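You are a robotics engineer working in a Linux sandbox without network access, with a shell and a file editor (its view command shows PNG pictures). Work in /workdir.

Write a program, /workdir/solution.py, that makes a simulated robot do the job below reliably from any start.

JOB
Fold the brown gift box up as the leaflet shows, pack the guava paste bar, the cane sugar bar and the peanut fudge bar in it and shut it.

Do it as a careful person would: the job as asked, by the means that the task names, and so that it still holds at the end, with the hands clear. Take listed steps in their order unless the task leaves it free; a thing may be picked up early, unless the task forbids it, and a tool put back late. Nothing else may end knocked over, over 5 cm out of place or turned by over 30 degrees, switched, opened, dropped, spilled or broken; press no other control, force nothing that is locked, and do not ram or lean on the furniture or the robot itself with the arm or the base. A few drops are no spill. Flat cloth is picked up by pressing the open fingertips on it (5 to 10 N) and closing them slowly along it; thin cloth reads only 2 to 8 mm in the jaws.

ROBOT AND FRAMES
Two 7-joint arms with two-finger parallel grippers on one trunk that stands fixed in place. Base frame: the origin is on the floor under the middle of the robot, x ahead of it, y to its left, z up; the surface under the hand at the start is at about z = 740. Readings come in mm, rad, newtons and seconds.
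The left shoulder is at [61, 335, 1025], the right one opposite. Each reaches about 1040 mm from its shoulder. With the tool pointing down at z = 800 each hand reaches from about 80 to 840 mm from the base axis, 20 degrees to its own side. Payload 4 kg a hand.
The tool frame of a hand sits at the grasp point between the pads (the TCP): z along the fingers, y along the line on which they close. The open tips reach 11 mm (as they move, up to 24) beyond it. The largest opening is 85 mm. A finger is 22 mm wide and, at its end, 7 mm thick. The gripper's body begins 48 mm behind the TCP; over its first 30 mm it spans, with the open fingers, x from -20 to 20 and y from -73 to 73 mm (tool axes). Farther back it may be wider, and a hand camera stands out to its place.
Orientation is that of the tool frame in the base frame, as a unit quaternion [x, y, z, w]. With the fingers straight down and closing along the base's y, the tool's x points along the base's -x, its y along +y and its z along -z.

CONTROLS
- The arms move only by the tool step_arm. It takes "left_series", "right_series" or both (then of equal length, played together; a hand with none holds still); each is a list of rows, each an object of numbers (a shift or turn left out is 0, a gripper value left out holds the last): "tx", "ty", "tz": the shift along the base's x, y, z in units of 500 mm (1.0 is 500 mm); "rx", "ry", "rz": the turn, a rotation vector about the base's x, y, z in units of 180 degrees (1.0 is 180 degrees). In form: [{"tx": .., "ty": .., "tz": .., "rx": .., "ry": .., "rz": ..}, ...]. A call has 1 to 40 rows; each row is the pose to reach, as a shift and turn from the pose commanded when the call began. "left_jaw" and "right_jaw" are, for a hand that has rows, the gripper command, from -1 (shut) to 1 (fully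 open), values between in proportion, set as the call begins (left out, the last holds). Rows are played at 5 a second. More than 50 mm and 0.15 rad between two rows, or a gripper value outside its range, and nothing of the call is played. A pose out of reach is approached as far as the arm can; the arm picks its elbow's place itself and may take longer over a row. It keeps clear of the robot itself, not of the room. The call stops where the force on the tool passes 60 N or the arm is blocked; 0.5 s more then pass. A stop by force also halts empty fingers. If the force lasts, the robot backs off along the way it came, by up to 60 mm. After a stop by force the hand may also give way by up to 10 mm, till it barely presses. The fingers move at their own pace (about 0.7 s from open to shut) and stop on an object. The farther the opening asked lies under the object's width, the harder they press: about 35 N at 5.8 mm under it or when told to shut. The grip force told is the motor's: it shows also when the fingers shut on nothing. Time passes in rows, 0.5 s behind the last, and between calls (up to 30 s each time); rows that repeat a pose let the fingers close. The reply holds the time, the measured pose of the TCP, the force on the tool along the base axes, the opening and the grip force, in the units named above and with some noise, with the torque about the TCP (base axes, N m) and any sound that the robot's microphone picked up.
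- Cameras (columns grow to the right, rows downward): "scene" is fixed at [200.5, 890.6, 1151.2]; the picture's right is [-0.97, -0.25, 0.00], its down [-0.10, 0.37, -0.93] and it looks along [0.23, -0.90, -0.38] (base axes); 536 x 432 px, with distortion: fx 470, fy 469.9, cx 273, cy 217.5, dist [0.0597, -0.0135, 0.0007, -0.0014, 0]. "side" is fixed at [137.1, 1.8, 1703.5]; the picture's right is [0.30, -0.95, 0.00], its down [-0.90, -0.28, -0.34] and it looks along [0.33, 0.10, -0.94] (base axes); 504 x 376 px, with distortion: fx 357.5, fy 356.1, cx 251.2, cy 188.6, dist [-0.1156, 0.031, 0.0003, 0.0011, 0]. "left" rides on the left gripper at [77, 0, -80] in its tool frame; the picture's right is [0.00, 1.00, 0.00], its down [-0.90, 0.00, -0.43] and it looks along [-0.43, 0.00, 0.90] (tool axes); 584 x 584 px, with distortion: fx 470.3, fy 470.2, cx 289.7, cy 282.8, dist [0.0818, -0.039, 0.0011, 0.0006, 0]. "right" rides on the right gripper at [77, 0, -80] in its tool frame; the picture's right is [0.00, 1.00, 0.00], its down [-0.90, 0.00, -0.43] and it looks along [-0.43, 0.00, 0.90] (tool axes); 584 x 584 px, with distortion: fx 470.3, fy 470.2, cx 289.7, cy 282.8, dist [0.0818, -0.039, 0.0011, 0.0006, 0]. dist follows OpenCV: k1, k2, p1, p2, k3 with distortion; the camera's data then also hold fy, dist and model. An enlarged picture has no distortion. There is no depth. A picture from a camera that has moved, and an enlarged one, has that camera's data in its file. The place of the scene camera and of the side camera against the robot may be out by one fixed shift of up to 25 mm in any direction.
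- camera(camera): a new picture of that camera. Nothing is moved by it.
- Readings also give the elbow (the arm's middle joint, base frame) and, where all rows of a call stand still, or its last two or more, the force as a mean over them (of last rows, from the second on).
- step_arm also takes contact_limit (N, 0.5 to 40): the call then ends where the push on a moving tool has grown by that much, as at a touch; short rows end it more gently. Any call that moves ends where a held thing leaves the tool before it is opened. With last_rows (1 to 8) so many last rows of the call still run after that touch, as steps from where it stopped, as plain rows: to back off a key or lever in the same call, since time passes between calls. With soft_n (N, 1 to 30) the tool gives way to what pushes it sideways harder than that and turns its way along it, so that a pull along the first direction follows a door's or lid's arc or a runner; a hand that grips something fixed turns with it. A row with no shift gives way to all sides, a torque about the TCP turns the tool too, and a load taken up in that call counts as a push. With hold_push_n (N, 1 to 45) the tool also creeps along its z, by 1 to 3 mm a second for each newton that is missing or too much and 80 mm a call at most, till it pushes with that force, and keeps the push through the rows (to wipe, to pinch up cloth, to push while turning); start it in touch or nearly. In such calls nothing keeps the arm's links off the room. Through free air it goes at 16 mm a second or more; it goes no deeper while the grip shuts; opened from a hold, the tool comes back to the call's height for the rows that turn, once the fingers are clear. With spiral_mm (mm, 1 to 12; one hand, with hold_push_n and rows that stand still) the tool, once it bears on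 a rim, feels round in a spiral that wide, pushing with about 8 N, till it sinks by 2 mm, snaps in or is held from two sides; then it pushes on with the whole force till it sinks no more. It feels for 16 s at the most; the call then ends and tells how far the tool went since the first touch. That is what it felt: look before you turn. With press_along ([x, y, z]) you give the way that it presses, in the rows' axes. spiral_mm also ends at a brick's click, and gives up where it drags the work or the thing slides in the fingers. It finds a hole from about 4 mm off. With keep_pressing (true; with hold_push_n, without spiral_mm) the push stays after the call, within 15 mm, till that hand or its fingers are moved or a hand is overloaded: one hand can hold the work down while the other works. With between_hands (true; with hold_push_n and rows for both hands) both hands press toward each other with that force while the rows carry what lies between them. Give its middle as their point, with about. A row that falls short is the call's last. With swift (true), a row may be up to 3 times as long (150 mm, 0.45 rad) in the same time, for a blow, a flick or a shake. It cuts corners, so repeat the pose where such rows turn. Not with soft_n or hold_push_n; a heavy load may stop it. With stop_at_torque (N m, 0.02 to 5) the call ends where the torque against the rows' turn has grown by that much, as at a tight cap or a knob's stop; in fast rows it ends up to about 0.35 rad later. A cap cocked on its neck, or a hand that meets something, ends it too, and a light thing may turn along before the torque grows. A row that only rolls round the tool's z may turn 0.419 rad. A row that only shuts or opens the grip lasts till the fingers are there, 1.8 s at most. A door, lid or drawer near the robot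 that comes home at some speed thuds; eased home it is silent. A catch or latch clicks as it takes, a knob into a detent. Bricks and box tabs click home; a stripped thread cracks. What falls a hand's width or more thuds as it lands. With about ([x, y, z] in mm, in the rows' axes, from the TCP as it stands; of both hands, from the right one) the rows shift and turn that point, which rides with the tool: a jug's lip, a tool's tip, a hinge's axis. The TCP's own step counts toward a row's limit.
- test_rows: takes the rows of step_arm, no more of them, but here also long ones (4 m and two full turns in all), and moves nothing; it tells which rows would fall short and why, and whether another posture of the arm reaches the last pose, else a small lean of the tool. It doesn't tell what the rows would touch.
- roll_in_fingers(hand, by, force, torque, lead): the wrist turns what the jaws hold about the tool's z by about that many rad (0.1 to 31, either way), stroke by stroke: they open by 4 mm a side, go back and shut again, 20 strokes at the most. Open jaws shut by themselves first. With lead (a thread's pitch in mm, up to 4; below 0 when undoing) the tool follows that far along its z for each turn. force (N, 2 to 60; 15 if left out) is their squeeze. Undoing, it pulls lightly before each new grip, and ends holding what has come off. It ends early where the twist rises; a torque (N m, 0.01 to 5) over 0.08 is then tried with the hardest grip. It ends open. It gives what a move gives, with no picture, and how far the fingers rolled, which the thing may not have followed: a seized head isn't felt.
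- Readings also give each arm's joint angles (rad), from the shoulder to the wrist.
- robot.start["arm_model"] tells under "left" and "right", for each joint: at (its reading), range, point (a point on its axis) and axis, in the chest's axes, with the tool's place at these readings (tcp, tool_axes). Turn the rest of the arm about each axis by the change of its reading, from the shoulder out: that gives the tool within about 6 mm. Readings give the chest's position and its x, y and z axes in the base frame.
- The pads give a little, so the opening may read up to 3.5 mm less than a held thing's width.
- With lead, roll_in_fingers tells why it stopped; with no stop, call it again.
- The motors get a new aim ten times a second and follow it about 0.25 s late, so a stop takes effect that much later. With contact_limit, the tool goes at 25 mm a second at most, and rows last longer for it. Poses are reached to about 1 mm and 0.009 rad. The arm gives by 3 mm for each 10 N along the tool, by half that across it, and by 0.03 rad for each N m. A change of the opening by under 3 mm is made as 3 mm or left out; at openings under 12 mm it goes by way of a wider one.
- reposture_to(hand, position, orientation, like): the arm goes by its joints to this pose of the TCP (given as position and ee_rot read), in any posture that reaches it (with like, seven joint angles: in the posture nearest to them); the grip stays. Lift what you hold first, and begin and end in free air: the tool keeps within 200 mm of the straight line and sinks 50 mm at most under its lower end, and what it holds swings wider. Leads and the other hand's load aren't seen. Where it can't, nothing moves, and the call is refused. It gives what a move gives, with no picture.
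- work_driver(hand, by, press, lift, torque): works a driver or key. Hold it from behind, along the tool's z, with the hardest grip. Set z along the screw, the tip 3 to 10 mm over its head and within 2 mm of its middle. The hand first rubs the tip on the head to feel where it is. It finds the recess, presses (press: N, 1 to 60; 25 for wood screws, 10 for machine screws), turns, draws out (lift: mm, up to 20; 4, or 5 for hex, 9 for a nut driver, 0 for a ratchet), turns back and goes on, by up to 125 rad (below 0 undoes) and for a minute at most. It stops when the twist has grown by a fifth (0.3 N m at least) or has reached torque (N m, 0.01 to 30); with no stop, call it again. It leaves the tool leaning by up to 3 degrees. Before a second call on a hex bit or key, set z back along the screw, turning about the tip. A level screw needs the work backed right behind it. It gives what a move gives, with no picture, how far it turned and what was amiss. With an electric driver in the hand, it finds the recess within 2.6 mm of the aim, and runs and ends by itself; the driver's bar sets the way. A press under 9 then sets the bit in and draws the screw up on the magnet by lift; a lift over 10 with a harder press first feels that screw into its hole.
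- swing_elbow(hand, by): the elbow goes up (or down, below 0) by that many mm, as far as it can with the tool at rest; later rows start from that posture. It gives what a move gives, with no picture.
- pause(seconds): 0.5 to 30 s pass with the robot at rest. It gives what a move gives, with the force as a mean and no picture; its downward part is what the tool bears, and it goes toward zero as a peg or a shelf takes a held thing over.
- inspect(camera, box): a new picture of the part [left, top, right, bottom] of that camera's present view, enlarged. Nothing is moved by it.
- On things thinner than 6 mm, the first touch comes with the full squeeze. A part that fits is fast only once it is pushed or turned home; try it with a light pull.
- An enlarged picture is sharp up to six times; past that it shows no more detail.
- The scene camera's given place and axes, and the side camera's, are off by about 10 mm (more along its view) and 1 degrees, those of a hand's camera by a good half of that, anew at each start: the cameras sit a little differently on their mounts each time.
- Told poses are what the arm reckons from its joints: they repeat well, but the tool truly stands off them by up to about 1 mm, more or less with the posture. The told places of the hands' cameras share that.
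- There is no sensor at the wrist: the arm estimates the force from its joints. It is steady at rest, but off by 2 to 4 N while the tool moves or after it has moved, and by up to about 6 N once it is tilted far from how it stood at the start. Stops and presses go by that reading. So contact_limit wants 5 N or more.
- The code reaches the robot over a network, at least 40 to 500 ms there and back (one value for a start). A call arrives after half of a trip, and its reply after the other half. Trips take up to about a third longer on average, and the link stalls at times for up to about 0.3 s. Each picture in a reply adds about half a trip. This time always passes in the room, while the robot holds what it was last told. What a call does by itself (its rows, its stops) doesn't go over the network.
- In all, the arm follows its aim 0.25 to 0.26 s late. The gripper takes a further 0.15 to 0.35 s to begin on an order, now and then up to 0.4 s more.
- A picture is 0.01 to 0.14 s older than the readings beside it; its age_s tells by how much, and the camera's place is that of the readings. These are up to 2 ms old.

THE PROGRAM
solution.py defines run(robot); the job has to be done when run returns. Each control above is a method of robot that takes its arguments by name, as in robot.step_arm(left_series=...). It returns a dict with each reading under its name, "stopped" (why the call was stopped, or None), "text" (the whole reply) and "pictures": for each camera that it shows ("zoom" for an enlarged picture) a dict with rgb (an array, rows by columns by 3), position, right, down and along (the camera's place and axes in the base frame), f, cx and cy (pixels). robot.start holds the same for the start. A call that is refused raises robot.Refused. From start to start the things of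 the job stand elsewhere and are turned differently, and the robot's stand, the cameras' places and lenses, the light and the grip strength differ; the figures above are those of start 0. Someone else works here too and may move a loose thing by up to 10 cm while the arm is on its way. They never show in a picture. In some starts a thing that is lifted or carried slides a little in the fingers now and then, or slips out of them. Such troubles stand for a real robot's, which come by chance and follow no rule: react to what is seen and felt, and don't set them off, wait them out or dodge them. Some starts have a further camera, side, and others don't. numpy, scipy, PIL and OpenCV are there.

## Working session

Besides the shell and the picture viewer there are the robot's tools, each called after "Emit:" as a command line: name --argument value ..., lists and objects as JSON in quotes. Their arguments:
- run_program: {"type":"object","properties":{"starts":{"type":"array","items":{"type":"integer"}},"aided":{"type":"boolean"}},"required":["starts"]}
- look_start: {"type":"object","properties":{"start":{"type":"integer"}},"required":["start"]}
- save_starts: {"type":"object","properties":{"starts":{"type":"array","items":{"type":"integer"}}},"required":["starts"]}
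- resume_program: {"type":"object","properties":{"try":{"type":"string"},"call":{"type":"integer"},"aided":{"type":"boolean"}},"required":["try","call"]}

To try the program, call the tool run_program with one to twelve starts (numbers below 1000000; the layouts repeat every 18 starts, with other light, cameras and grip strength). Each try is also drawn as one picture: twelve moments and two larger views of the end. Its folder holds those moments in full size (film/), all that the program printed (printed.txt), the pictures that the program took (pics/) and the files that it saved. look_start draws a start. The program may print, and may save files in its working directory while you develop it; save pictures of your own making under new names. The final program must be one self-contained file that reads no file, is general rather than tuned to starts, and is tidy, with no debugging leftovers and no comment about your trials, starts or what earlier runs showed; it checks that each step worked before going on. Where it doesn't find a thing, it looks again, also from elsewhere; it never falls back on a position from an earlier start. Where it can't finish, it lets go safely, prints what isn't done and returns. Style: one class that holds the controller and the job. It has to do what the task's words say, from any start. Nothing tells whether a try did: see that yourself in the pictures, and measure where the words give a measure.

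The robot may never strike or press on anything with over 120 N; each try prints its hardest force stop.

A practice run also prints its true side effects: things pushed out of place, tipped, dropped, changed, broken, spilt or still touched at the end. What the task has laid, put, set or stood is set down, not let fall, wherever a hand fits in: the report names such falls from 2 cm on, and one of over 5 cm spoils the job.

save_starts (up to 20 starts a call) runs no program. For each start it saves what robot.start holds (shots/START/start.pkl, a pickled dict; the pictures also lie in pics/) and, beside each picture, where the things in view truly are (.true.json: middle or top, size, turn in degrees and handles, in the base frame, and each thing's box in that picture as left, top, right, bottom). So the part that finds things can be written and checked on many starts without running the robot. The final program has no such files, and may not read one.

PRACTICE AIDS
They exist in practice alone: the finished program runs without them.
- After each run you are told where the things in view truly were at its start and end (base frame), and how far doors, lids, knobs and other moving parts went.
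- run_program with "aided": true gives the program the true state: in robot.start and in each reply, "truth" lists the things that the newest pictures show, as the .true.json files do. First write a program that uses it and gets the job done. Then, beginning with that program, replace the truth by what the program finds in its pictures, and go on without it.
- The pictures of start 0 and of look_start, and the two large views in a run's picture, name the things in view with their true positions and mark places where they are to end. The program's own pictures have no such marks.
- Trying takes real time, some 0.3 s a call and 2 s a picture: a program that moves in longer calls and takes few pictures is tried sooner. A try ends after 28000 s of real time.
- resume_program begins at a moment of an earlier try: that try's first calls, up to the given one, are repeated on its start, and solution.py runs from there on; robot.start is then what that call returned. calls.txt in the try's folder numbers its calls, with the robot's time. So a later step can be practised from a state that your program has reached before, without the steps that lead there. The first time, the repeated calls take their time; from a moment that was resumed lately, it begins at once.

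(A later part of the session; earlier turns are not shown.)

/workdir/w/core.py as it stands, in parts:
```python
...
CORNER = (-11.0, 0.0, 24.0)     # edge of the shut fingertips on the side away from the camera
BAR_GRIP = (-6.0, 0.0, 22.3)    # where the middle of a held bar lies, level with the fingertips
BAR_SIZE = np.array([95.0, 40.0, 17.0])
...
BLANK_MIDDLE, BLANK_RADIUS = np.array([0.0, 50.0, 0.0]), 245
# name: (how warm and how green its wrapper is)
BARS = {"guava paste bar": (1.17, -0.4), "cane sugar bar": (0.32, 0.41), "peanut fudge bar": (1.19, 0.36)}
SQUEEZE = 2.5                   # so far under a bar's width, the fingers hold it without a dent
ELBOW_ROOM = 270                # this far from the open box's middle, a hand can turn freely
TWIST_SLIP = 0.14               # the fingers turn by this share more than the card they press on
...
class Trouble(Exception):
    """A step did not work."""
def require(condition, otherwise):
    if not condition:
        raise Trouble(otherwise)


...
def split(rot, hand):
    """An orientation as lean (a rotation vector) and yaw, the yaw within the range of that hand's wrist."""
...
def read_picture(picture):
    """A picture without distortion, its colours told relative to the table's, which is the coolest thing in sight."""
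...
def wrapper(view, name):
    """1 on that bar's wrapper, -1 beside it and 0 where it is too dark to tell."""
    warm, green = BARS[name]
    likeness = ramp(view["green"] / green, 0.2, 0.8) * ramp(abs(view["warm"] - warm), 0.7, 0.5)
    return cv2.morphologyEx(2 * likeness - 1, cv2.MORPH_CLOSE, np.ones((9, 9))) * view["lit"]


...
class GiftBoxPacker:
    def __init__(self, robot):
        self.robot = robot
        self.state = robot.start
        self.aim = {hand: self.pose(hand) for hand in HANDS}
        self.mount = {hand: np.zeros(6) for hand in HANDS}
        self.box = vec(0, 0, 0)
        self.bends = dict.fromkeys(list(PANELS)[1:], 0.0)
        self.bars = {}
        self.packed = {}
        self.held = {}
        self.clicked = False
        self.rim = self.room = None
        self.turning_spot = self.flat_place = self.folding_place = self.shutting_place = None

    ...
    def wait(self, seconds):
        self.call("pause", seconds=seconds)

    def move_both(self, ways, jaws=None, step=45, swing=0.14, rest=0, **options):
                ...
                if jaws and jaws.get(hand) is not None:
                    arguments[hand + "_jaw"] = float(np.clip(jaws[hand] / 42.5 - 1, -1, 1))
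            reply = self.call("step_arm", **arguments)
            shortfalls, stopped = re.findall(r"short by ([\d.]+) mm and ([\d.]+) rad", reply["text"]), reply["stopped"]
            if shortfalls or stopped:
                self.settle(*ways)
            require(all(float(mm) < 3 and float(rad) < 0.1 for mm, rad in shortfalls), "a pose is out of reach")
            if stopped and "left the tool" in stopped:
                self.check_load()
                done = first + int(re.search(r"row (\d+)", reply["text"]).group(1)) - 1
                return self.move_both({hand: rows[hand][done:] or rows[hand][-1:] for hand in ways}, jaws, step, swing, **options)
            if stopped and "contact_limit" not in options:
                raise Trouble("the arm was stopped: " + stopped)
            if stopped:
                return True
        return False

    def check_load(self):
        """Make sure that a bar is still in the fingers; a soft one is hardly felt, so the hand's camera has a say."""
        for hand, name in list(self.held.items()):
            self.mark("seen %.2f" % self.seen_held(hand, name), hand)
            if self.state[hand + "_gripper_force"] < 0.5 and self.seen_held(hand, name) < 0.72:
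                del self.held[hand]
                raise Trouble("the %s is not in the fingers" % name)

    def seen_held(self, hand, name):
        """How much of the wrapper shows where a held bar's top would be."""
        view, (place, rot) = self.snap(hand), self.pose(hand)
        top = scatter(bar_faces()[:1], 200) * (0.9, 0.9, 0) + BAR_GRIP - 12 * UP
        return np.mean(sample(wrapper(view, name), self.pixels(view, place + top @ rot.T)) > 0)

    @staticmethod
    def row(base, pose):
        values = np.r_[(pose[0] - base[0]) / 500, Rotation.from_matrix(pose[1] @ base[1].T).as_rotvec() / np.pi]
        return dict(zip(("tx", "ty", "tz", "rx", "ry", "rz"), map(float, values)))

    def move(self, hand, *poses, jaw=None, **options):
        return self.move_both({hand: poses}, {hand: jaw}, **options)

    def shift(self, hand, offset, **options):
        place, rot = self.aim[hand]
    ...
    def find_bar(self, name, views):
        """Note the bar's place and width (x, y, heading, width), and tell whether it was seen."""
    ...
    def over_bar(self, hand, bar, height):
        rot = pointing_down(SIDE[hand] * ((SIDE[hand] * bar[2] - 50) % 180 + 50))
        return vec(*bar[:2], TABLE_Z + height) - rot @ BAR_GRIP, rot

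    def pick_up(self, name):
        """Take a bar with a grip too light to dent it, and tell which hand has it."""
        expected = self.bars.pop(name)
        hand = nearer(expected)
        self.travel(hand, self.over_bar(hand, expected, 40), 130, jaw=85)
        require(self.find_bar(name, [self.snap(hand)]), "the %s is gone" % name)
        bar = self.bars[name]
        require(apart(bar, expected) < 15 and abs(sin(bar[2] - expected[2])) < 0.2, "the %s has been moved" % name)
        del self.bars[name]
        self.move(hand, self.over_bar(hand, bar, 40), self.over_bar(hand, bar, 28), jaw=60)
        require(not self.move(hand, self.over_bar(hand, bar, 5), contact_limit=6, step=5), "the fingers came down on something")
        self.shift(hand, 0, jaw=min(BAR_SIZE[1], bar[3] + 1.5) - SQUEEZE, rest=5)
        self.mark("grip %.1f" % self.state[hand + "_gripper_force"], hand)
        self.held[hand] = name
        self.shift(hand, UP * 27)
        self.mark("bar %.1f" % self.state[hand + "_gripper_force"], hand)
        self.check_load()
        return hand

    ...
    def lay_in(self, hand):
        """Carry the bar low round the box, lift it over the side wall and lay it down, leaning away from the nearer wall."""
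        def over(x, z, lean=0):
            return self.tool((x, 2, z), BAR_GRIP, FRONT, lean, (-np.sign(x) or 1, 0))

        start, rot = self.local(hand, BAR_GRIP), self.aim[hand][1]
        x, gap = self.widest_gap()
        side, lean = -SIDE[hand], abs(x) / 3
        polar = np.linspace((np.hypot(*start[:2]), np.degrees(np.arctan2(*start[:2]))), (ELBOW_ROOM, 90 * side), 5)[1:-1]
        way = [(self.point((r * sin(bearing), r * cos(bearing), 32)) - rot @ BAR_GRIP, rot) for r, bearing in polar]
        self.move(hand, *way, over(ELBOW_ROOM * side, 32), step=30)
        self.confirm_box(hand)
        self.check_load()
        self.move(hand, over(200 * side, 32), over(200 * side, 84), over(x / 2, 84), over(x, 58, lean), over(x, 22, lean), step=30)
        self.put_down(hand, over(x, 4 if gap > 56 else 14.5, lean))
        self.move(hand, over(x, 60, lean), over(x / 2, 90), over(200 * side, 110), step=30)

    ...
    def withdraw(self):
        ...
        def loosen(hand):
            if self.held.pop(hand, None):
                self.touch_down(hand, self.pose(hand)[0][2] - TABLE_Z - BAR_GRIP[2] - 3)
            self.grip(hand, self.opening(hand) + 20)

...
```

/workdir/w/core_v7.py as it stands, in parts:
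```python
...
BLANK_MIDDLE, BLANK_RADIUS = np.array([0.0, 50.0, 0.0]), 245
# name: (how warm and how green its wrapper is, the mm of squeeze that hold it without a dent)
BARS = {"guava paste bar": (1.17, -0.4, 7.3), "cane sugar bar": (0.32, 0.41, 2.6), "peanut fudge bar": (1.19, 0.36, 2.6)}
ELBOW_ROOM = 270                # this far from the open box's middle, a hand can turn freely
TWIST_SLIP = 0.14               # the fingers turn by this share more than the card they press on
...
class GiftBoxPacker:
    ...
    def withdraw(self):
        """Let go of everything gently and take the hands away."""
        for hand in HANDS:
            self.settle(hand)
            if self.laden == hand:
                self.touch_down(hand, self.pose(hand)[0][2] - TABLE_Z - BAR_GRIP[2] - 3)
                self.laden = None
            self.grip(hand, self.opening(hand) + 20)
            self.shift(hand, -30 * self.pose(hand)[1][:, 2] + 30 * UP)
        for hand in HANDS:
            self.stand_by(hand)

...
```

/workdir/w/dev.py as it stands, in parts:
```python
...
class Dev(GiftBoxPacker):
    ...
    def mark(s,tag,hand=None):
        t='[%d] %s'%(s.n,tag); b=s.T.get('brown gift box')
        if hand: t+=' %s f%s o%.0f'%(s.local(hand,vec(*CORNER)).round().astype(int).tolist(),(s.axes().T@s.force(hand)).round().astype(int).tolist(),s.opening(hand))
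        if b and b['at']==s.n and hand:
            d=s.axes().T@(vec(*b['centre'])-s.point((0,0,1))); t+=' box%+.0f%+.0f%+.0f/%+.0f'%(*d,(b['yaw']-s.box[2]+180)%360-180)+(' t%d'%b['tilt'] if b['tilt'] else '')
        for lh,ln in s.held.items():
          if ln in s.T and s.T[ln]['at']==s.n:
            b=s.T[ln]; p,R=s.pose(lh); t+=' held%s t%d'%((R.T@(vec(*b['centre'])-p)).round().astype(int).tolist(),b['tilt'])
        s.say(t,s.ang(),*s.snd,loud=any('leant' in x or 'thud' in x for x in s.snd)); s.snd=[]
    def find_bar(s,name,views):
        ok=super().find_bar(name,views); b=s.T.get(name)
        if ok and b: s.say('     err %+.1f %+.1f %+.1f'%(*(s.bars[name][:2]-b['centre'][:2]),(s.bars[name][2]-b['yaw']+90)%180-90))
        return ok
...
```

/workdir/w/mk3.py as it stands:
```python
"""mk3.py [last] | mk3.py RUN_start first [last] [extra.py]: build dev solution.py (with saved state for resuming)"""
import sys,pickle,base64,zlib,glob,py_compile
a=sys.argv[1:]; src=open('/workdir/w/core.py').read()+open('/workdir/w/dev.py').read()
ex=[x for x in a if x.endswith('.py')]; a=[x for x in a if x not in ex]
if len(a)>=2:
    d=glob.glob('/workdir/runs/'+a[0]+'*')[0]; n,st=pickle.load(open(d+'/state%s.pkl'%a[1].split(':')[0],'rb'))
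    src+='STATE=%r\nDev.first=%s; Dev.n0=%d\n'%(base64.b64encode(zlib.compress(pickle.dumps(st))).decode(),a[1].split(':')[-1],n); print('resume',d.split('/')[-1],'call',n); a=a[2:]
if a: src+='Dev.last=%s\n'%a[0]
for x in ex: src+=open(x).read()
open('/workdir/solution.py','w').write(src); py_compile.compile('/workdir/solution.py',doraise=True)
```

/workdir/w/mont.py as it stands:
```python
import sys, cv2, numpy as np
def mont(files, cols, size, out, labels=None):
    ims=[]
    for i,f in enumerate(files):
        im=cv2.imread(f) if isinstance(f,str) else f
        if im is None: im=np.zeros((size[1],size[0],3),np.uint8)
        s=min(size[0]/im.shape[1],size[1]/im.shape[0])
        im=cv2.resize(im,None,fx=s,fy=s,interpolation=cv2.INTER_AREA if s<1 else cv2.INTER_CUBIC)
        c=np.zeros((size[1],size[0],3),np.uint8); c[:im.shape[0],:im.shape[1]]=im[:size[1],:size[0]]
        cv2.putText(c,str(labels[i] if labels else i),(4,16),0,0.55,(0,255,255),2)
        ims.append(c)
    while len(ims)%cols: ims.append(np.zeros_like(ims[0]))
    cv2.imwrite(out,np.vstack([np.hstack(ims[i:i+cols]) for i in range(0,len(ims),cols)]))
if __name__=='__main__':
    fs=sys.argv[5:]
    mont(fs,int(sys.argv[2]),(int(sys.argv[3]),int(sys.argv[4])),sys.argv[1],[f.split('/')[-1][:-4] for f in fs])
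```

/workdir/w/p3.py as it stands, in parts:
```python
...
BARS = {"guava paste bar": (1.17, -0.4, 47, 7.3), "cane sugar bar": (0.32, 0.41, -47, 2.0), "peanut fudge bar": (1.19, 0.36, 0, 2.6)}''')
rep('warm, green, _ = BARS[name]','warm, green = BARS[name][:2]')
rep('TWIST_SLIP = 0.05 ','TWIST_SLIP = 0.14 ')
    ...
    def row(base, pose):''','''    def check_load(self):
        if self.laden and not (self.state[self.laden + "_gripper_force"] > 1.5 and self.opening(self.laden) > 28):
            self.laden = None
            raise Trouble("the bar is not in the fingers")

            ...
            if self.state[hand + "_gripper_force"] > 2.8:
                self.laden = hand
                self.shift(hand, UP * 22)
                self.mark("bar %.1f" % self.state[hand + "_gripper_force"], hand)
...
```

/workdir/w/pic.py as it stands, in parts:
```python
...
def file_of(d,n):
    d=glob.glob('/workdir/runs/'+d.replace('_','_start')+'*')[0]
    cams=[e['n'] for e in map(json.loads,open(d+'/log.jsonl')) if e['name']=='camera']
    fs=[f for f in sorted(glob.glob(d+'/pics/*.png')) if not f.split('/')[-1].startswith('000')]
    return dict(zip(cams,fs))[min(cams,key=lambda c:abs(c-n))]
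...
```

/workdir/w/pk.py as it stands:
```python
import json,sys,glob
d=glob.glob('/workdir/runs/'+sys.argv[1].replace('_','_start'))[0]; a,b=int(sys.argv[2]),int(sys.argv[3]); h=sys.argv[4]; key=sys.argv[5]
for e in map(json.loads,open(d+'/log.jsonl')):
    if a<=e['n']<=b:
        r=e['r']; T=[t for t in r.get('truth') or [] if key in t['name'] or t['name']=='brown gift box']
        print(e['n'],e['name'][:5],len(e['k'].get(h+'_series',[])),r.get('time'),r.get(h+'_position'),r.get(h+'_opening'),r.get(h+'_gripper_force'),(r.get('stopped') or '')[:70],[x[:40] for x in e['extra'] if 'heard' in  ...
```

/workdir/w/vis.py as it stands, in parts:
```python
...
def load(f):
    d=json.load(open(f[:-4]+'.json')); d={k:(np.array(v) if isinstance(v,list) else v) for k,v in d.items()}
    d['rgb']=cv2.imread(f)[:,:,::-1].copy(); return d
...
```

```bash
cd /workdir && sed -n '/== 11 /,$p' runs/059_start936/marks.txt | grep -v "     at" | cut -c1-150; cd w; python3 pk.py 059_936 384 402 left guava | cut -c1-200; sed -n '/== 11 /,/== 12/p' ../runs/059_start941/marks.txt | cut -c1-120
```

```text
== 11 pack guava paste bar call 387 t1122
[389] bar guava paste bar [347.9,396.1,131.1,39.2] 0.85 
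     err +1.9 -1.9 +0.1
[392] grip 1.3 [-400,-87,3] f[0,0,2] o38 box-1-0+0/+0 
[393] bar 1.2 [-400,-87,30] f[-1,0,0] o38 box-1-0+0/+0 held[-8,0,19] t1 
[394] seen 0.90 [-400,-87,30] f[-1,0,0] o38 box-1-0+0/+0 held[-8,0,19] t1 
[396] confirm 11038 10962 held[-8,0,24] t12 
[397] seen 0.37 [-270,8,30] f[-1,1,1] o38 box-1-0+0/+0 held[-8,0,24] t13 
[399] seen 0.20 [-52,8,82] f[-1,3,-2] o38 box+59-2+0/+0 held[-5,0,36] t32  STOP stopped in row 11 (left hand): the held thing left the tool;
[400] carried 0.1 [47,7,20] f[0,2,0] o37 box+59-2+0/+0 held[32,111,5] t0 
[401] down [48,7,7] f[0,1,2] o37 box+56-2+0/+0 held[32,109,-7] t0 
[412] fit 0.96 
[412] packed {} 
[418] FAILED 
== 11 pack guava paste bar call 418 t1191
[426] fit 0.97 
[434] fit 0.96 
[434] packed {} 
[444] bar guava paste bar [396.3,69.0,170.8,39.9] 0.44 
[454] bar guava paste bar [380.1,46.6,102.6,39.7] 0.20 
[460] FAILED 
== 11 pack guava paste bar call 460 t1285
[468] fit 0.96 
[476] fit 0.97 
[476] packed {} 
[486] bar guava paste bar [396.4,67.1,168.6,40.0] 0.61 
     err +1.4 +0.1 -1.4
[488] confirm 7602 7464 
[490] pinched 1.9 [40,-56,31] f[0,-1,1] o2 box-1-0+0/-0 
[502] fit 0.98 
[502] packed {} 
[504] bar guava paste bar [397.4,66.7,169.9,39.2] 0.85 
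     err +2.4 -0.3 -0.1
[507] grip 1.0 [-290,-40,3] f[1,1,2] o38 box-1-0+0/+0 
[508] bar 0.9 [-291,-40,30] f[0,1,-2] o38 box-1-0+0/+0 held[-9,0,19] t1 
[509] seen 0.90 [-291,-40,30] f[0,1,-2] o38 box-1-0+0/+0 held[-9,0,19] t2 
[511] seen 0.40 [-276,7,29] f[1,1,1] o37 box-1-0+0/+0 held[-8,3,45] t0  STOP stopped in row 22 (left hand): the held thing left the tool;
[519] FAILED 
== 11 pack guava paste bar call 519 t1415
[527] fit 0.99 
[535] fit 0.99 
[535] packed {} 
[545] bar guava paste bar [436.6,55.8,52.6,38.2] 0.90 
     err +1.6 +1.8 -0.4
[547] bar guava paste bar [435.0,52.6,53.1,39.4] 0.85 
     err +0.0 -1.4 +0.1
[550] grip 0.7 [-280,5,3] f[1,1,2] o38 box-1-0+0/+0 
[551] bar 0.8 [-279,4,31] f[-1,1,-1] o38 box-1-0+0/+0 held[-7,0,19] t0 
[552] seen 0.62 [-279,4,31] f[-1,1,-1] o38 box-1-0+0/+0 held[-7,0,19] t1 
[554] confirm 30838 30838 held[-7,0,20] t3 
[555] seen 0.43 [-270,6,31] f[-1,1,0] o38 box-1-0+0/+0 held[-8,0,20] t4 
[563] FAILED 
END bw=89 fw=90 lbe=90 lfe=90 liw=91 low=90 lwt=88 lw=0 lid=0 rbe=90 rfe=90 riw=91 row=90 rwt=88 rw=-0 tuck=-2 guav[-270,2,8] cane[-697,101,8] pean[51
384 repos 0 1115.0 [429.6, 420.1, 1060.4] 85.2 0.0  [] ('brow', 431, 1, 741, -90, 0) ('guav', 346, 398, 748, -49, 0)
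385 step_ 0 1117.8 [429.9, 420.1, 1060.2] 85.2 0.0  [] ('brow', 431, 1, 741, -90, 0) ('guav', 346, 398, 748, -49, 0)
386 camer 0 None None None None  [] ('brow', 431, 1, 741, -90, 0) ('guav', 346, 398, 748, -49, 0)
387 repos 0 1121.8 [430.1, 419.9, 1060.0] 85.2 0.1  [] ('brow', 431, 1, 741, -90, 0) ('guav', 346, 398, 748, -49, 0)
388 step_ 21 1127.7 [351.4, 392.0, 802.2] 85.2 0.0  [] ('brow', 431, 1, 741, -90, 0) ('guav', 346, 398, 748, -49, 0)
389 camer 0 None None None None  [] ('brow', 431, 1, 741, -90, 0) ('guav', 346, 398, 748, -49, 0)
390 step_ 2 1129.9 [351.9, 391.5, 789.7] 60.5 0.2  [] ('brow', 431, 1, 741, -90, 0) ('guav', 346, 398, 748, -49, 0)
391 step_ 5 1131.7 [352.0, 391.7, 766.9] 60.5 0.0  [] ('brow', 431, 1, 741, -90, 0) ('guav', 346, 398, 748, -49, 0)
392 step_ 6 1134.2 [352.1, 391.8, 767.4] 37.9 1.3  [] ('brow', 431, 1, 741, -90, 0) ('guav', 347, 398, 748, -49, 0)
393 step_ 1 1135.2 [352.2, 391.7, 794.3] 37.7 1.2  [] ('brow', 431, 1, 741, -90, 0) ('guav', 347, 398, 775, -49, 1)
394 camer 0 None None None None  [] ('brow', 431, 1, 741, -90, 0) ('guav', 347, 398, 775, -49, 1)
395 step_ 23 1141.2 [428.5, 270.0, 794.1] 37.7 0.8  [] ('brow', 431, 1, 741, -90, 0) ('guav', 437, 270, 770, 180, 11)
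396 camer 0 None None None None  [] ('brow', 431, 1, 741, -90, 0) ('guav', 437, 270, 770, 180, 12)
397 camer 0 None None None None  [] ('brow', 431, 1, 741, -90, 0) ('guav', 437, 270, 770, -180, 13)
398 step_ 17 1145.1 [428.0, 52.3, 845.9] 37.9 1.2 stopped in row 11 (left hand): the held thing left the tool; the comma [] ('brow', 429, -59, 741, -90, 0) ('guav', 435, 52, 815, -180, 22)
399 camer 0 None None None None  [] ('brow', 429, -59, 741, -90, 0) ('guav', 433, 52, 810, -180, 32)
400 step_ 7 1147.9 [427.1, -40.9, 783.3] 37.2 0.1  [] ('brow', 429, -59, 741, -90, 0) ('guav', 395, 65, 748, 167, 0)
401 step_ 5 1149.8 [426.9, -42.0, 770.5] 37.2 0.0 stopped in row 5 (left hand): the force on the tool changed by as much [] ('brow', 429, -56, 741, -90, 0) ('guav', 395, 65, 748, 168, 0)
402 step_ 1 1151.2 [427.4, -40.8, 770.7] 46.3 0.1  [] ('brow', 428, -53, 741, -90, 0) ('guav', 395, 67, 748, 170, 0)
== 11 pack guava paste bar call 415 t1088
[417] bar guava paste bar [350.3,415.2,111.2,39.3] 0.85 
     err +0.3 -0.8 +0.2
[420] grip 0.8 [-419,-82,3] f[0,0,4] o38 box+0-0+0/-0 
[421] bar 1.1 [-419,-81,31] f[1,-2,2] o38 box+0-0+0/-0 held[-7,0,20] t0 
[422] seen 0.89 [-419,-81,31] f[1,-2,2] o38 box+0-0+0/-0 held[-6,1,20] t0 
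[424] confirm 11753 11660 held[-6,0,20] t4 
[425] seen 0.60 [-270,7,30] f[1,0,2] o38 box+0-0+0/-0 held[-6,0,20] t4 
[426] carried 1.2 [48,7,20] f[0,1,2] o38 box+0-0+0/-0 held[-7,0,22] t17 
[427] down [47,7,7] f[-1,0,4] o38 box+0-0+0/-0 held[-7,0,20] t3 
[438] fit 0.96 
     at [432.0,1.0,-90.0] err -0.1 +0.5 +0.2 rwt 93/88
[438] packed {'guav': 45} 
== 12 pack cane sugar bar call 438 t1141
```

```bash
cd /workdir/w; cat > t14.py <<'E'
from off import *; from pic import file_of
ims=[];lab=[]
for a in sys.argv[1:]:
    p=a.split(':'); f=file_of(p[0],int(p[1])); P=load(f); v=read_picture(P)
    ims+=[cv2.imread(f),cv2.cvtColor(((wrapper(v,[n for n in BARS if p[2] in n][0])+1)*110).astype(np.uint8),cv2.COLOR_GRAY2BGR)]; lab+=[a,'']
mont(ims,4,(300,300),'/tmp/m.png',lab)
E
python3 t14.py 059_936:552:guava 059_936:555:guava 059_941:425:guava 059_936:444:guava
```

```text
(no output)
```

View /tmp/m.png

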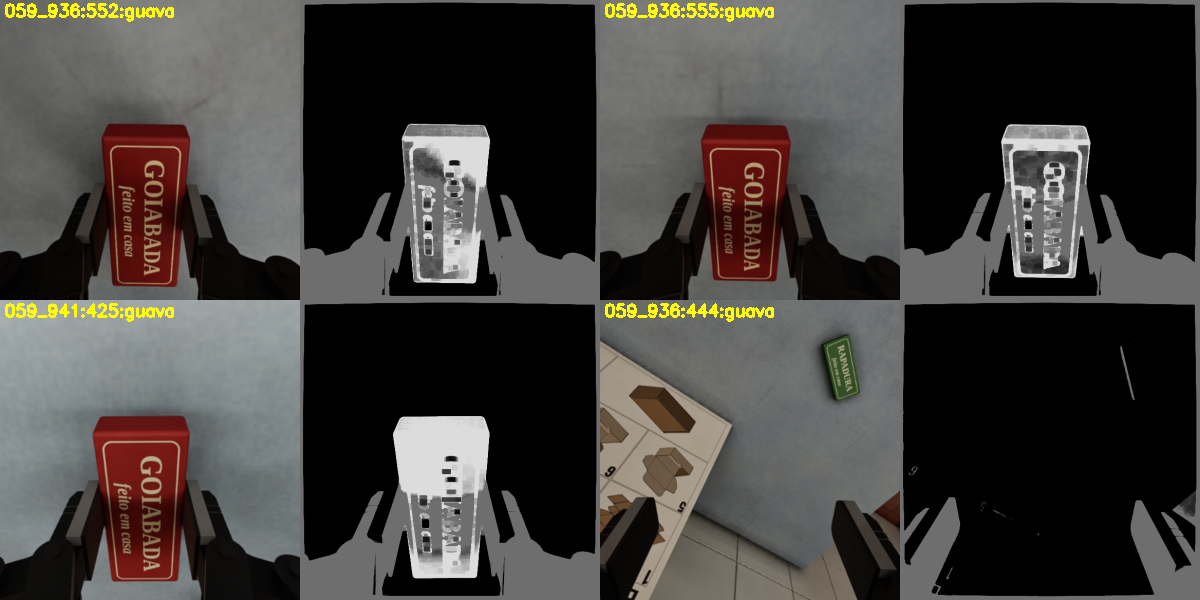

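```bash
cd /workdir/w && python3 - <<'E'
import re
s=open('core.py').read()
def rep(a,b,n=1):
    global s
    assert s.count(a)==n,(s.count(a),a)
    s=s.replace(a,b)
rep('''BAR_GRIP = (-6.0, 0.0, 22.3)    #''','''BAR_GRIP = (0.0, 0.0, 22.3)     #''')
rep('''# name: (how warm and how green its wrapper is)
BARS = {"guava paste bar": (1.17, -0.4), "cane sugar bar": (0.32, 0.41), "peanut fudge bar": (1.19, 0.36)}
SQUEEZE = 2.5                   # so far under a bar's width, the fingers hold it without a dent
''','''# name: (how warm and how green its wrapper is, the mm of squeeze that hold it without a dent)
BARS = {"guava paste bar": (1.3, -0.4, 3.0), "cane sugar bar": (0.32, 0.41, 2.6), "peanut fudge bar": (1.19, 0.36, 2.4)}
''')
rep("warm, green = BARS[name]","warm, green = BARS[name][:2]")
i=s.index("    def check_load(self):"); j=s.index("    @staticmethod\n    def row(")
s=s[:i]+'''    def check_load(self):
        """Make sure that the bar is still in the fingers; a soft one is hardly felt, so this may take several readings."""
        for _ in range(4):
            if self.state[self.laden + "_gripper_force"] > 0.35:
                return
            self.wait(0.5)
        self.laden = None
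        raise Trouble("the bar is not in the fingers")

'''+s[j:]
rep('''                self.check_load()
                done =''','''                laden, self.laden = self.laden, None
                require(not laden, "the bar has slipped out")
                done =''')
rep("        self.held = {}\n","        self.laden = None\n")
rep("bar[3] + 1.5) - SQUEEZE, rest=5)","bar[3] + 1.5) - BARS[name][2], rest=5)")
rep("        self.held[hand] = name\n","        self.laden = hand\n")
rep("        del self.held[hand]\n","        self.laden = None\n")
rep('''            if self.held.pop(hand, None):
''','''            if self.laden == hand:
                self.laden = None
''')
rep("over(200 * side, 84), over(x / 2, 84)","over(200 * side, 92), over(x / 2, 92)")
rep("self.over_bar(hand, bar, 5), contact_limit=6","self.over_bar(hand, bar, 4), contact_limit=6")
open('core.py','w').write(s)
d=open('dev.py').read()
d=d.replace("        for lh,ln in s.held.items():\n","        for lh,ln in [(s.laden,s.held)]*bool(s.laden):\n").replace("    def find_bar(s,name,views):","    held=None\n    def pick_up(s,name): s.held=name; return super().pick_up(name)\n    def find_bar(s,name,views):")
open('dev.py','w').write(d)
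E
sed -n '/def pick_up/,/def leeway/p;/def lay_in/,/def pack/p' core.py; grep -n "3.5 - rot" core.py
```

```text
    def pick_up(self, name):
        """Take a bar with a grip too light to dent it, and tell which hand has it."""
        expected = self.bars.pop(name)
        hand = nearer(expected)
        self.travel(hand, self.over_bar(hand, expected, 40), 130, jaw=85)
        require(self.find_bar(name, [self.snap(hand)]), "the %s is gone" % name)
        bar = self.bars[name]
        require(apart(bar, expected) < 15 and abs(sin(bar[2] - expected[2])) < 0.2, "the %s has been moved" % name)
        del self.bars[name]
        self.move(hand, self.over_bar(hand, bar, 40), self.over_bar(hand, bar, 28), jaw=60)
        require(not self.move(hand, self.over_bar(hand, bar, 4), contact_limit=6, step=5), "the fingers came down on something")
        self.shift(hand, 0, jaw=min(BAR_SIZE[1], bar[3] + 1.5) - BARS[name][2], rest=5)
        self.mark("grip %.1f" % self.state[hand + "_gripper_force"], hand)
        self.laden = hand
        self.shift(hand, UP * 27)
        self.mark("bar %.1f" % self.state[hand + "_gripper_force"], hand)
        self.check_load()
        return hand

    def put_down(self, hand, pose):
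        self.mark("carried %.1f" % self.state[hand + "_gripper_force"], hand)
        self.move(hand, pose, contact_limit=6, step=4)
        self.mark("down", hand)
        self.laden = None
        self.grip(hand, 46)

    def leeway(self, name, spots):
    def lay_in(self, hand):
        """Carry the bar low round the box, lift it over the side wall and lay it down, leaning away from the nearer wall."""
        def over(x, z, lean=0):
            return self.tool((x, 2, z), BAR_GRIP, FRONT, lean, (-np.sign(x) or 1, 0))

        start, rot = self.local(hand, BAR_GRIP), self.aim[hand][1]
        x, gap = self.widest_gap()
        side, lean = -SIDE[hand], abs(x) / 3
        polar = np.linspace((np.hypot(*start[:2]), np.degrees(np.arctan2(*start[:2]))), (ELBOW_ROOM, 90 * side), 5)[1:-1]
        way = [(self.point((r * sin(bearing), r * cos(bearing), 32)) - rot @ BAR_GRIP, rot) for r, bearing in polar]
        self.move(hand, *way, over(ELBOW_ROOM * side, 32), step=30)
        self.confirm_box(hand)
        self.check_load()
        self.move(hand, over(200 * side, 32), over(200 * side, 92), over(x / 2, 92), over(x, 58, lean), over(x, 22, lean), step=30)
        self.put_down(hand, over(x, 4 if gap > 56 else 14.5, lean))
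        self.move(hand, over(x, 60, lean), over(x / 2, 90), over(200 * side, 110), step=30)

    def pack(self, name):
959:            self.put_down(hand, (spot + UP * 3.5 - rot @ BAR_GRIP, rot))
```

```bash
cd /workdir/w && sed -i 's/self.over_bar(hand, bar, 4), contact_limit=6/self.over_bar(hand, bar, 5), contact_limit=6/' core.py && cat t8.py | head -20; cd ..; python3 w/t6.py all 909 | grep pack; python3 w/mk3.py 059_start936 11 13
```

```text
from ms import *
floor=np.stack(np.meshgrid(np.arange(-82,83,2),np.arange(-52,53,2),[19]),axis=-1).reshape(-1,3)
for d in sys.argv[1:]:
    R=[r for r in records(d) if r['true'].get('left inner wall',0)>70 and r['true'].get('right inner wall',0)>70 and r['true'].get('right wing',0)<40]
    for r in R:
        s=true_state(r); V=vs(r); out=[]
        for name in BARS:
            W=[sample(wrapper(v,name),s.pixels(v,placed(floor,s.box))) for v in V]
            seen=np.min(W,axis=0)>0.3
            out.append('%s %.2f x%.0f y%.0f'%(name[:4],seen.sum()*4/3800,*(floor[seen,:2].mean(axis=0) if seen.any() else (0,0))))
        print(d,r['n'][-1],' | '.join(out))
pack the guava paste bar margin 0.45(r6) elbow 1210 clear (440, 'wrist', 'grip') arms 443 wristX 509..556
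pack the cane sugar bar margin 0.45(l6) elbow 1189 clear (397, 'fore', 'grip') arms 410 wristX 509..625
pack the peanut fudge bar margin 0.33(r6) elbow 1200 clear (422, 'grip', 'cam') arms 439 wristX 486..630
resume 059_start936 call 387
```

Emit:
resume_program --try "059_start936" --call 387 --aided true

```text
start 936: the program ran to its end; ended at 1389 s after 96 calls; force stops 0; side effects: sweets guava was dropped, not set down; guava paste bar was let fall 7 cm into its place; picture: runs/060_start936/film.png
truly, at the start (base frame, mm): brown gift box middle [356.0, 31.0, 741.0], turned -54.0 degrees; guava paste bar middle [346.0, 398.0, 748.0], turned -49.0 degrees; brown gift box inside top [359.0, 33.0, 742.0], turned -54.0 degrees; cane sugar bar middle [454.0, 420.0, 748.0], turned 59.0 degrees; peanut fudge bar middle [509.0, -203.0, 748.0], turned 141.0 degrees; brown gift box right wall top middle [448.0, -97.0, 741.0], turned to 0.0 degrees (shut 90.0, open 0.0); brown gift box right outer wall middle [428.0, -69.0, 741.0], turned to -0.0 degrees (shut 90.0, open 0.0); brown gift box right inner wall middle [467.0, -125.0, 741.0], turned to 0.0 degrees (shut 90.0, open 0.0); brown gift box right back ear middle [492.0, -11.0, 741.0], turned to 0.0 degrees (shut 90.0, open 0.0); brown gift box left lid wing middle [437.0, 220.0, 741.0], turned to 0.0 degrees (shut 90.0, open 0.0); brown gift box right front ear middle [352.0, -112.0, 741.0], turned to -0.0 degrees (shut 90.0, open 0.0); brown gift box tuck flap middle [567.0, 181.0, 741.0], turned to -0.0 degrees (shut 90.0, open 0.0); brown gift box back wall middle [428.0, 82.0, 741.0], turned to -0.0 degrees (shut 90.0, open 0.0); brown gift box right lid wing middle [561.0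, 46.0, 741.0], turned to 0.0 degrees (shut 90.0, open 0.0); brown gift box front wall middle [285.0, -20.0, 741.0], turned to 0.0 degrees (shut 90.0, open 0.0); brown gift box lid middle [498.0, 132.0, 741.0], turned to -0.0 degrees (shut 90.0, open 0.0)
truly, at the end (base frame, mm): brown gift box middle [429.0, 0.0, 741.0], turned -90.0 degrees; guava paste bar middle [426.0, -49.0, 750.0], turned 170.0 degrees; brown gift box inside top [433.0, 0.0, 742.0], turned -90.0 degrees; cane sugar bar middle [431.0, 52.0, 750.0], turned 0.0 degrees; peanut fudge bar middle [431.0, 2.0, 750.0], turned -1.0 degrees; brown gift box right lid wing middle [488.0, -107.0, 861.0], turned to -0.1 degrees (shut 90.0, open 0.0); brown gift box left lid wing middle [489.0, 106.0, 861.0], turned to 0.0 degrees (shut 90.0, open 0.0); brown gift box left wall top middle [430.0, 89.0, 805.0], turned to 88.5 degrees (shut 90.0, open 0.0); brown gift box right wall top middle [428.0, -89.0, 805.0], turned to 88.4 degrees (shut 90.0, open 0.0); brown gift box left outer wall middle [430.0, 91.0, 773.0], turned to 89.6 degrees (shut 90.0, open 0.0); brown gift box right outer wall middle [428.0, -91.0, 773.0], turned to 89.6 degrees (shut 90.0, open 0.0); brown gift box left inner wall middle [430.0, 86.0, 774.0], turned to 90.9 degrees (shut 90.0, open 0.0); brown gift box left front ear middle [399.0, 89.0, 771.0], turned to 89.5 degrees (shut 90.0, open 0.0); brown gift box tuck flap middle [493.0, 0.0, 943.0], turned to -2.4 degrees (shut 90.0, open 0.0); brown gift box right inner wall middle [428.0, -86.0, 774.0], turned to 90.9 degrees (shut 90.0, open 0.0); brown gift box left back ear middle [461.0, 89.0, 772.0], turned to 89.5 degrees (shut 90.0, open 0.0)
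truly, parts that move: brown gift box right wall top turns from 90 (shut) to 0 (open) degrees: 0 at the start, -0.3 to 102.6 on the way, 88.4 at the end; brown gift box right outer wall turns from 90 (shut) to 0 (open) degrees: -0 at the start, -0 to 90.4 on the way, 89.6 at the end; brown gift box right inner wall turns from 90 (shut) to 0 (open) degrees: 0 at the start, 0 to 104.5 on the way, 90.9 at the end; brown gift box right back ear turns from 90 (shut) to 0 (open) degrees: 0 at the start, -17.5 to 152.6 on the way, 89.5 at the end; brown gift box left lid wing turns from 90 (shut) to 0 (open) degrees: 0 at the start, 0 to 0.1 on the way, 0 at the end; brown gift box right front ear turns from 90 (shut) to 0 (open) degrees: -0 at the start, -12.2 to 155 on the way, 89.5 at the end; brown gift box tuck flap turns from 90 (shut) to 0 (open) degrees: -0 at the start, -27.5 to 81.2 on the way, -2.4 at the end; brown gift box back wall turns from 90 (shut) to 0 (open) degrees: -0 at the start, -0 to 148.1 on the way, 89.1 at the end
Trouble: the cane sugar bar has been moved
step 12 call 418
The box is folded, packed and shut.
END bw=89 fw=90 lbe=90 lfe=90 liw=91 low=90 lwt=88 lw=0 lid=-1 rbe=90 rfe=90 riw=91 row=90 rwt=88 rw=-0 tuck=-2 guav[49,-3,10] cane[-53,1,10] pean[-3,1,10]
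```

```bash
cd /workdir && grep -v "     " runs/060_start936/marks.txt | cut -c1-130
```

```text
== 11 pack guava paste bar call 387 t1122
[389] bar guava paste bar [347.5,396.3,131.1,39.1] 0.84 bw=89 fw=90 lbe=90 lfe=90 liw=91 low=90 lwt=88 riw=91 row=90 rwt=88 tuck=-
[393] grip 0.3 [-405,-92,4] f[-1,0,1] o37 box-1-0+0/+0  STOP stopped in row 5 (left hand): the held thing left the tool; 
[394] bar 1.1 [-404,-93,31] f[0,-1,-1] o37 box-1-0+0/+0 held[-2,-1,20] t0 
[396] confirm 11136 10890 held[-2,0,26] t2 
[397] carried 0.1 [48,13,21] f[0,2,3] o37 box+3-2+0/+0 held[4,15,33] t0 lid=-2 rbe=90 rfe=90
[398] down [48,12,21] f[-1,0,3] o37 box+3-2+0/+0 held[3,15,32] t0 
[409] fit 0.98 
[409] packed {'guav': 33} 
== 12 pack cane sugar bar call 409 t1180
[411] bar cane sugar bar [536.5,471.8,57.0,39.6] 0.86 
[418] FAILED 
== 12 pack cane sugar bar call 418 t1207
[426] fit 0.99 
[428] bar cane sugar bar [538.0,473.9,57.0,39.6] 0.90 
[431] grip 5.0 [-485,113,4] f[-1,-1,2] o40 box-0-0+0/+0 
[432] bar 5.7 [-484,112,30] f[-1,0,0] o40 box-0-0+0/+0 held[1,0,19] t0 
[434] confirm 10417 10359 held[2,0,19] t0 
[435] carried 5.3 [-47,14,21] f[-1,1,0] o40 box-0-0+0/+0 held[2,0,19] t16 
[436] down [-48,14,8] f[0,1,0] o41 box-0-0+0/+0 held[2,0,17] t9 
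[447] fit 0.99 
[447] packed {'guav': 32,'cane': -44} 
== 13 pack peanut fudge bar call 447 t1285
[449] confirm 7907 7907 
[452] parted [-1,17,7] f[0,0,2] o33 box-0-0+0/+0 
[462] fit 0.99 
[462] packed {'guav': 48,'cane': -49} 
[464] bar peanut fudge bar [575.1,-275.1,140.4,38.9] 0.82 
[467] grip 3.8 [266,139,4] f[1,0,2] o39 box-1-1+0/+1 
[468] bar 3.8 [266,139,30] f[-1,-1,1] o39 box-1-1+0/+1 held[1,0,19] t0 
[470] confirm 8993 8993 held[1,0,19] t0 
[471] carried 2.8 [-2,13,20] f[0,-1,1] o39 box-1-1+0/+1 held[1,1,19] t0 
[472] down [-2,13,13] f[0,-1,1] o39 box-1-1+0/+1 held[1,1,19] t0 
[483] fit 0.99 
[483] packed {'guav': 49,'cane': -51,'pean': -1} 
END bw=89 fw=90 lbe=90 lfe=90 liw=91 low=90 lwt=88 lw=0 lid=-1 rbe=90 rfe=90 riw=91 row=90 rwt=88 rw=-0 tuck=-2 guav[49,-3,10] can
```

```bash
cd /workdir; cd w; python3 t9.py guava 046 047 049 051 055 059 060 2>&1 | cut -c1-120; for r in 052 053 054; do echo $r; cut -c1-170 ../runs/${r}_start932/marks.txt | head -24; done
```

```text
047_919 40 l w39.2 l93 c37.7:37.2/1.0 c33.7:34.1/4.3 33.7/4.6 33.7/3.9 34.1/4.8
047_923 41 l w39.3 l93 c37.7:37.2/1.6 c35.4:36.0/1.7 c31.2:33.2/4.8 33.2/4.6 33.2/5.0
049_919 40 l w39.3 l93 c32.7:33.2/5.3 33.2/5.0 33.2/5.5 33.2/4.6
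049_919 379 l w39.3 l93 c32.7:33.7/4.9 33.7/4.8 33.7/4.1 34.1/5.5
049_921 40 l w39.2 l95 c32.7:33.9/3.3 33.9/3.2 33.9/2.9 33.9/3.0
049_921 366 l w39.2 l92 c32.7:33.9/3.9 33.9/3.5 33.9/4.1 34.3/4.2
049_922 364 l w39.3 l95 c32.7:34.1/3.3 34.1/3.1 34.1/3.2 34.1/4.2
049_924 40 l w39.4 l93 c32.7:34.6/3.8 34.6/3.9 34.6/4.5 34.6/4.9
049_924 385 l w39.4 l95 c32.7:35.0/4.0 35.0/4.5 35.0/3.3 35.0/5.2
049_926 40 l w39.3 l95 c32.7:34.5/3.9 33.9/3.2 33.9/3.5 34.5/3.8
049_926 378 l w39.3 l95 c32.7:34.8/3.9 34.5/2.9 34.5/3.2 34.8/3.8
051_928 56 l w39.3 l92 
051_928 73 l w39.3 l93 c32.7:34.4/3.6 34.4/3.9 34.4/3.6 34.8/4.1
051_928 385 l w39.2 l93 c32.7:34.4/4.0 34.4/3.3 33.2/0.1!
051_928 425 l w39.2 l95 c32.7:34.8/4.3 34.4/4.2 32.4/0.0!
051_928 465 l w33.6 l93 
051_928 500 l w33.5 l92 
051_928 535 l w33.5 l93 
051_929 126 l w39.2 l95 c32.7:34.4/3.6 33.9/3.8 34.4/3.6 34.4/3.8
051_931 41 l w39.2 l95 c32.7:33.9/4.3 33.9/4.3 33.9/3.9 33.9/4.5
051_931 380 l w39.1 l95 c32.7:33.1/0.4! c32.7:33.1/0.8 c30.9:30.0/3.5 30.0/2.7 28.9/0.1!
051_931 458 l w33.6 l92 c32.7:31.6/1.6 c30.9:31.2/1.9 c29.1:28.5/5.6 28.5/5.1 28.5/6.2
051_932 40 l w39.4 l90 c32.7:32.8/0.1! c32.7:33.3/0.4 c30.9:31.2/0.1! c30.9:31.2/0.9 c29.1:29.6/0.0!
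051_932 78 l w29.1 l90 c32.7:33.3/0.1 c30.9:31.2/0.0 c29.1:29.6/0.5
051_932 157 l w29.3 l90 
051_932 194 l w29.1 l90 
051_933 57 l w39.5 l94 
051_933 74 l w39.5 l93 c32.7:34.0/4.5 34.0/4.4 34.0/4.2 34.0/4.8
051_933 415 l w39.4 l93 c32.7:32.3/7.3 32.3/7.0 32.3/7.6 32.3/7.8 32.8/8.3
051_935 40 l w39.5 l93 c32.7:34.0/3.6 34.0/3.8 34.0/3.5 34.0/3.3
051_935 399 l w39.4 l95 c32.7:42.1/1.7! c32.7:32.9/2.5 c30.9:32.4/3.7 32.4/3.3 32.4/3.6
055_927 41 l w39.4 l92 c37.5:37.6/0.6 37.6/1.8
055_927 46 l w36.8 l93 
055_927 48 l w36.5 l93 c37.5:40.0/18.0 40.0/18.2
055_934 39 l w39.1 l92 c37.5:37.6/1.3 37.6/1.9!
055_934 44 l w36.0 l95 
055_934 47 l w36.4 l95 
055_934 49 l w36.4 l95 c37.5:40.0/20.2 40.0/20.5
055_941 39 l w39.4 l93 c37.5:38.0/0.9 38.0/1.7!
055_941 44 l w36.5 l92 
055_941 47 l w36.3 l90 
055_941 49 l w37.4 l93 c37.5:40.0/17.7 40.0/18.1
055_943 39 l w39.0 l94 c37.5:37.6/1.4
055_943 44 l w36.3 l79 
055_943 46 l w36.3 l95 c37.5:40.0/18.4 40.0/18.2
059_936 389 l w39.2 l92 c37.5:37.9/1.3 37.9/1.2!
059_936 394 l w36.0 l90 
059_936 504 l w39.2 l94 c37.5:37.9/1.0 37.2/0.1!
059_936 509 l w36.0 l94 
059_936 511 l w38.6 l93 
059_936 547 l w39.4 l93 c37.5:37.7/0.7
059_936 552 l w36.7 l92 
059_941 56 l w39.4 l93 c37.5:37.7/0.9 37.7/0.9!
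059_941 61 l w36.6 l92 
059_941 63 l w36.2 l91 
059_941 65 l w36.8 l93 c37.5:40.0/17.6 40.0/17.8
059_941 417 l w39.4 l93 c37.5:37.7/0.8 38.3/1.7
059_941 422 l w36.8 l93 
060_936 389 l w39.2 l95 c37.0:37.7/0.9! c37.0:37.2/0.3
052
44.0:44.5/0.0 41.0:41.1/0.0 38.0:36.9/1.3
44.0:43.7/0.1 41.0:40.8/0.0 38.0:38.0/0.8 35.0:34.8/0.0!
43.0:42.9/0.0 40.0:40.0/0.1 37.0:36.9/0.1 34.0:34.1/0.8
44.0:43.9/0.1 41.0:41.1/0.1 38.0:38.0/0.0 35.0:35.1/0.6 32.0:30.4/3.2
42.0:42.1/0.0 37.0:37.2/0.0
42.0:42.4/0.0 36.0:36.4/0.0
42.0:42.4/0.2 35.0:35.1/0.3
42.0:42.4/0.1 34.0:32.5/0.6
42.0:42.4/0.0 33.0:32.0/1.3
38.0:38.0/0.2
37.0:37.2/0.0
36.0:35.9/0.1
35.0:35.1/0.4
34.0:34.3/0.4
33.0:32.8/0.8
32.7:32.5/0.8
32.7:32.8/0.0!
32.7:32.8/0.4
32.0:32.5/0.6
44.0:43.9/0.0 41.0:41.1/0.1 38.0:38.5/0.1 35.0:35.1/0.0 32.0:30.4/0.9 29.0:39.3/0.1! 26.0:30.4/1.9! 23.0:23.7/0.1!
END bw=-0 lbe=0 liw=-0 low=-0 lwt=0 lw=0 lid=0 rbe=-0 row=0 rw=0 tuck=-0 guav[-89,246,10] cane[-197,-43,10] pean[358,12,8]
053
37.5 37.7/1.0+12 36.9/1.3+13 36.9/1.4+12 36.4/1.5+12 38.0/0.8+11 36.9/1.2+12 36.9/1.3+13
37 35.9/1.6+12 37.2/1.4+12 36.4/1.8+12 36.4/1.5+12 36.4/1.3+12 36.4/1.1+13 36.4/1.4+12
36.5 36.9/1.3+12 35.9/1.8+12 35.9/0.1!+0 36.9/1.2+0 36.9/0.0+0 36.9/0.1+0 36.9/0.0+0
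36 35.9/1.0+0 35.9/0.5+0 36.4/0.6+0 36.4/0.9+0 36.9/0.5+0 36.9/0.0+0 35.9/0.5+0
35.5 36.4/1.4+0 36.4/0.8+0 35.6/0.7+4 35.6/0.9+0 35.9/0.4+0 35.9/0.6+0 36.4/0.6+0
35 33.5/1.4+6 35.1/0.9+4 33.5/0.9!+6 35.1/1.1+3 33.5/1.2+6 34.8/1.3+5 33.5/1.0+6
34 34.1/1.1+5 33.3/1.2+9 33.3/1.5!+8 33.5/1.1+6 34.1/1.5!+6 33.3/1.6+8 33.5/1.6!+6
33 33.3/0.1!+0 33.5/0.7+0 33.5/1.1+0 32.8/0.9+3 33.3/0.4+0 33.5/0.3+0 33.5/1.1+0
END bw=-0 lbe=0 liw=-0 low=-0 lwt=0 lw=0 lid=0 rbe=0 row=-0 rw=-0 tuck=-0 guav[-109,239,10] cane[-197,-44,10] pean[358,12,8]
054
area 474
41 38 open 36.9..38.5 force 0.4..1.8 mean 1.2 stops [] area 451
40.6 37.5 open 36.4..40.0 force 0.6..2.6 mean 1.4 stops [26] area 419
50 37.5 open 36.4..37.7 force 0.3..2.2 mean 1.2 stops [] area 391
40.1 37 open 35.6..37.2 force 0.0..1.9 mean 0.2 stops [3] area 356
50 37 open 37.2..37.2 force 0.0..0.2 mean 0.1 stops [] area 355
39.6 36.5 open 36.4..37.2 force 0.0..1.0 mean 0.2 stops [] area 353
50 36.5 open 36.4..37.2 force 0.0..1.3 mean 0.2 stops [] area 354
50 36 open 35.9..36.9 force 0.2..1.7 mean 0.8 stops [] area 351
END bw=-0 lbe=0 liw=-0 low=-0 lwt=0 lw=0 lid=-0 rbe=-0 row=-0 rw=-0 tuck=0 guav[-100,243,10] cane[-197,-44,10] pean[358,12,8]
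```

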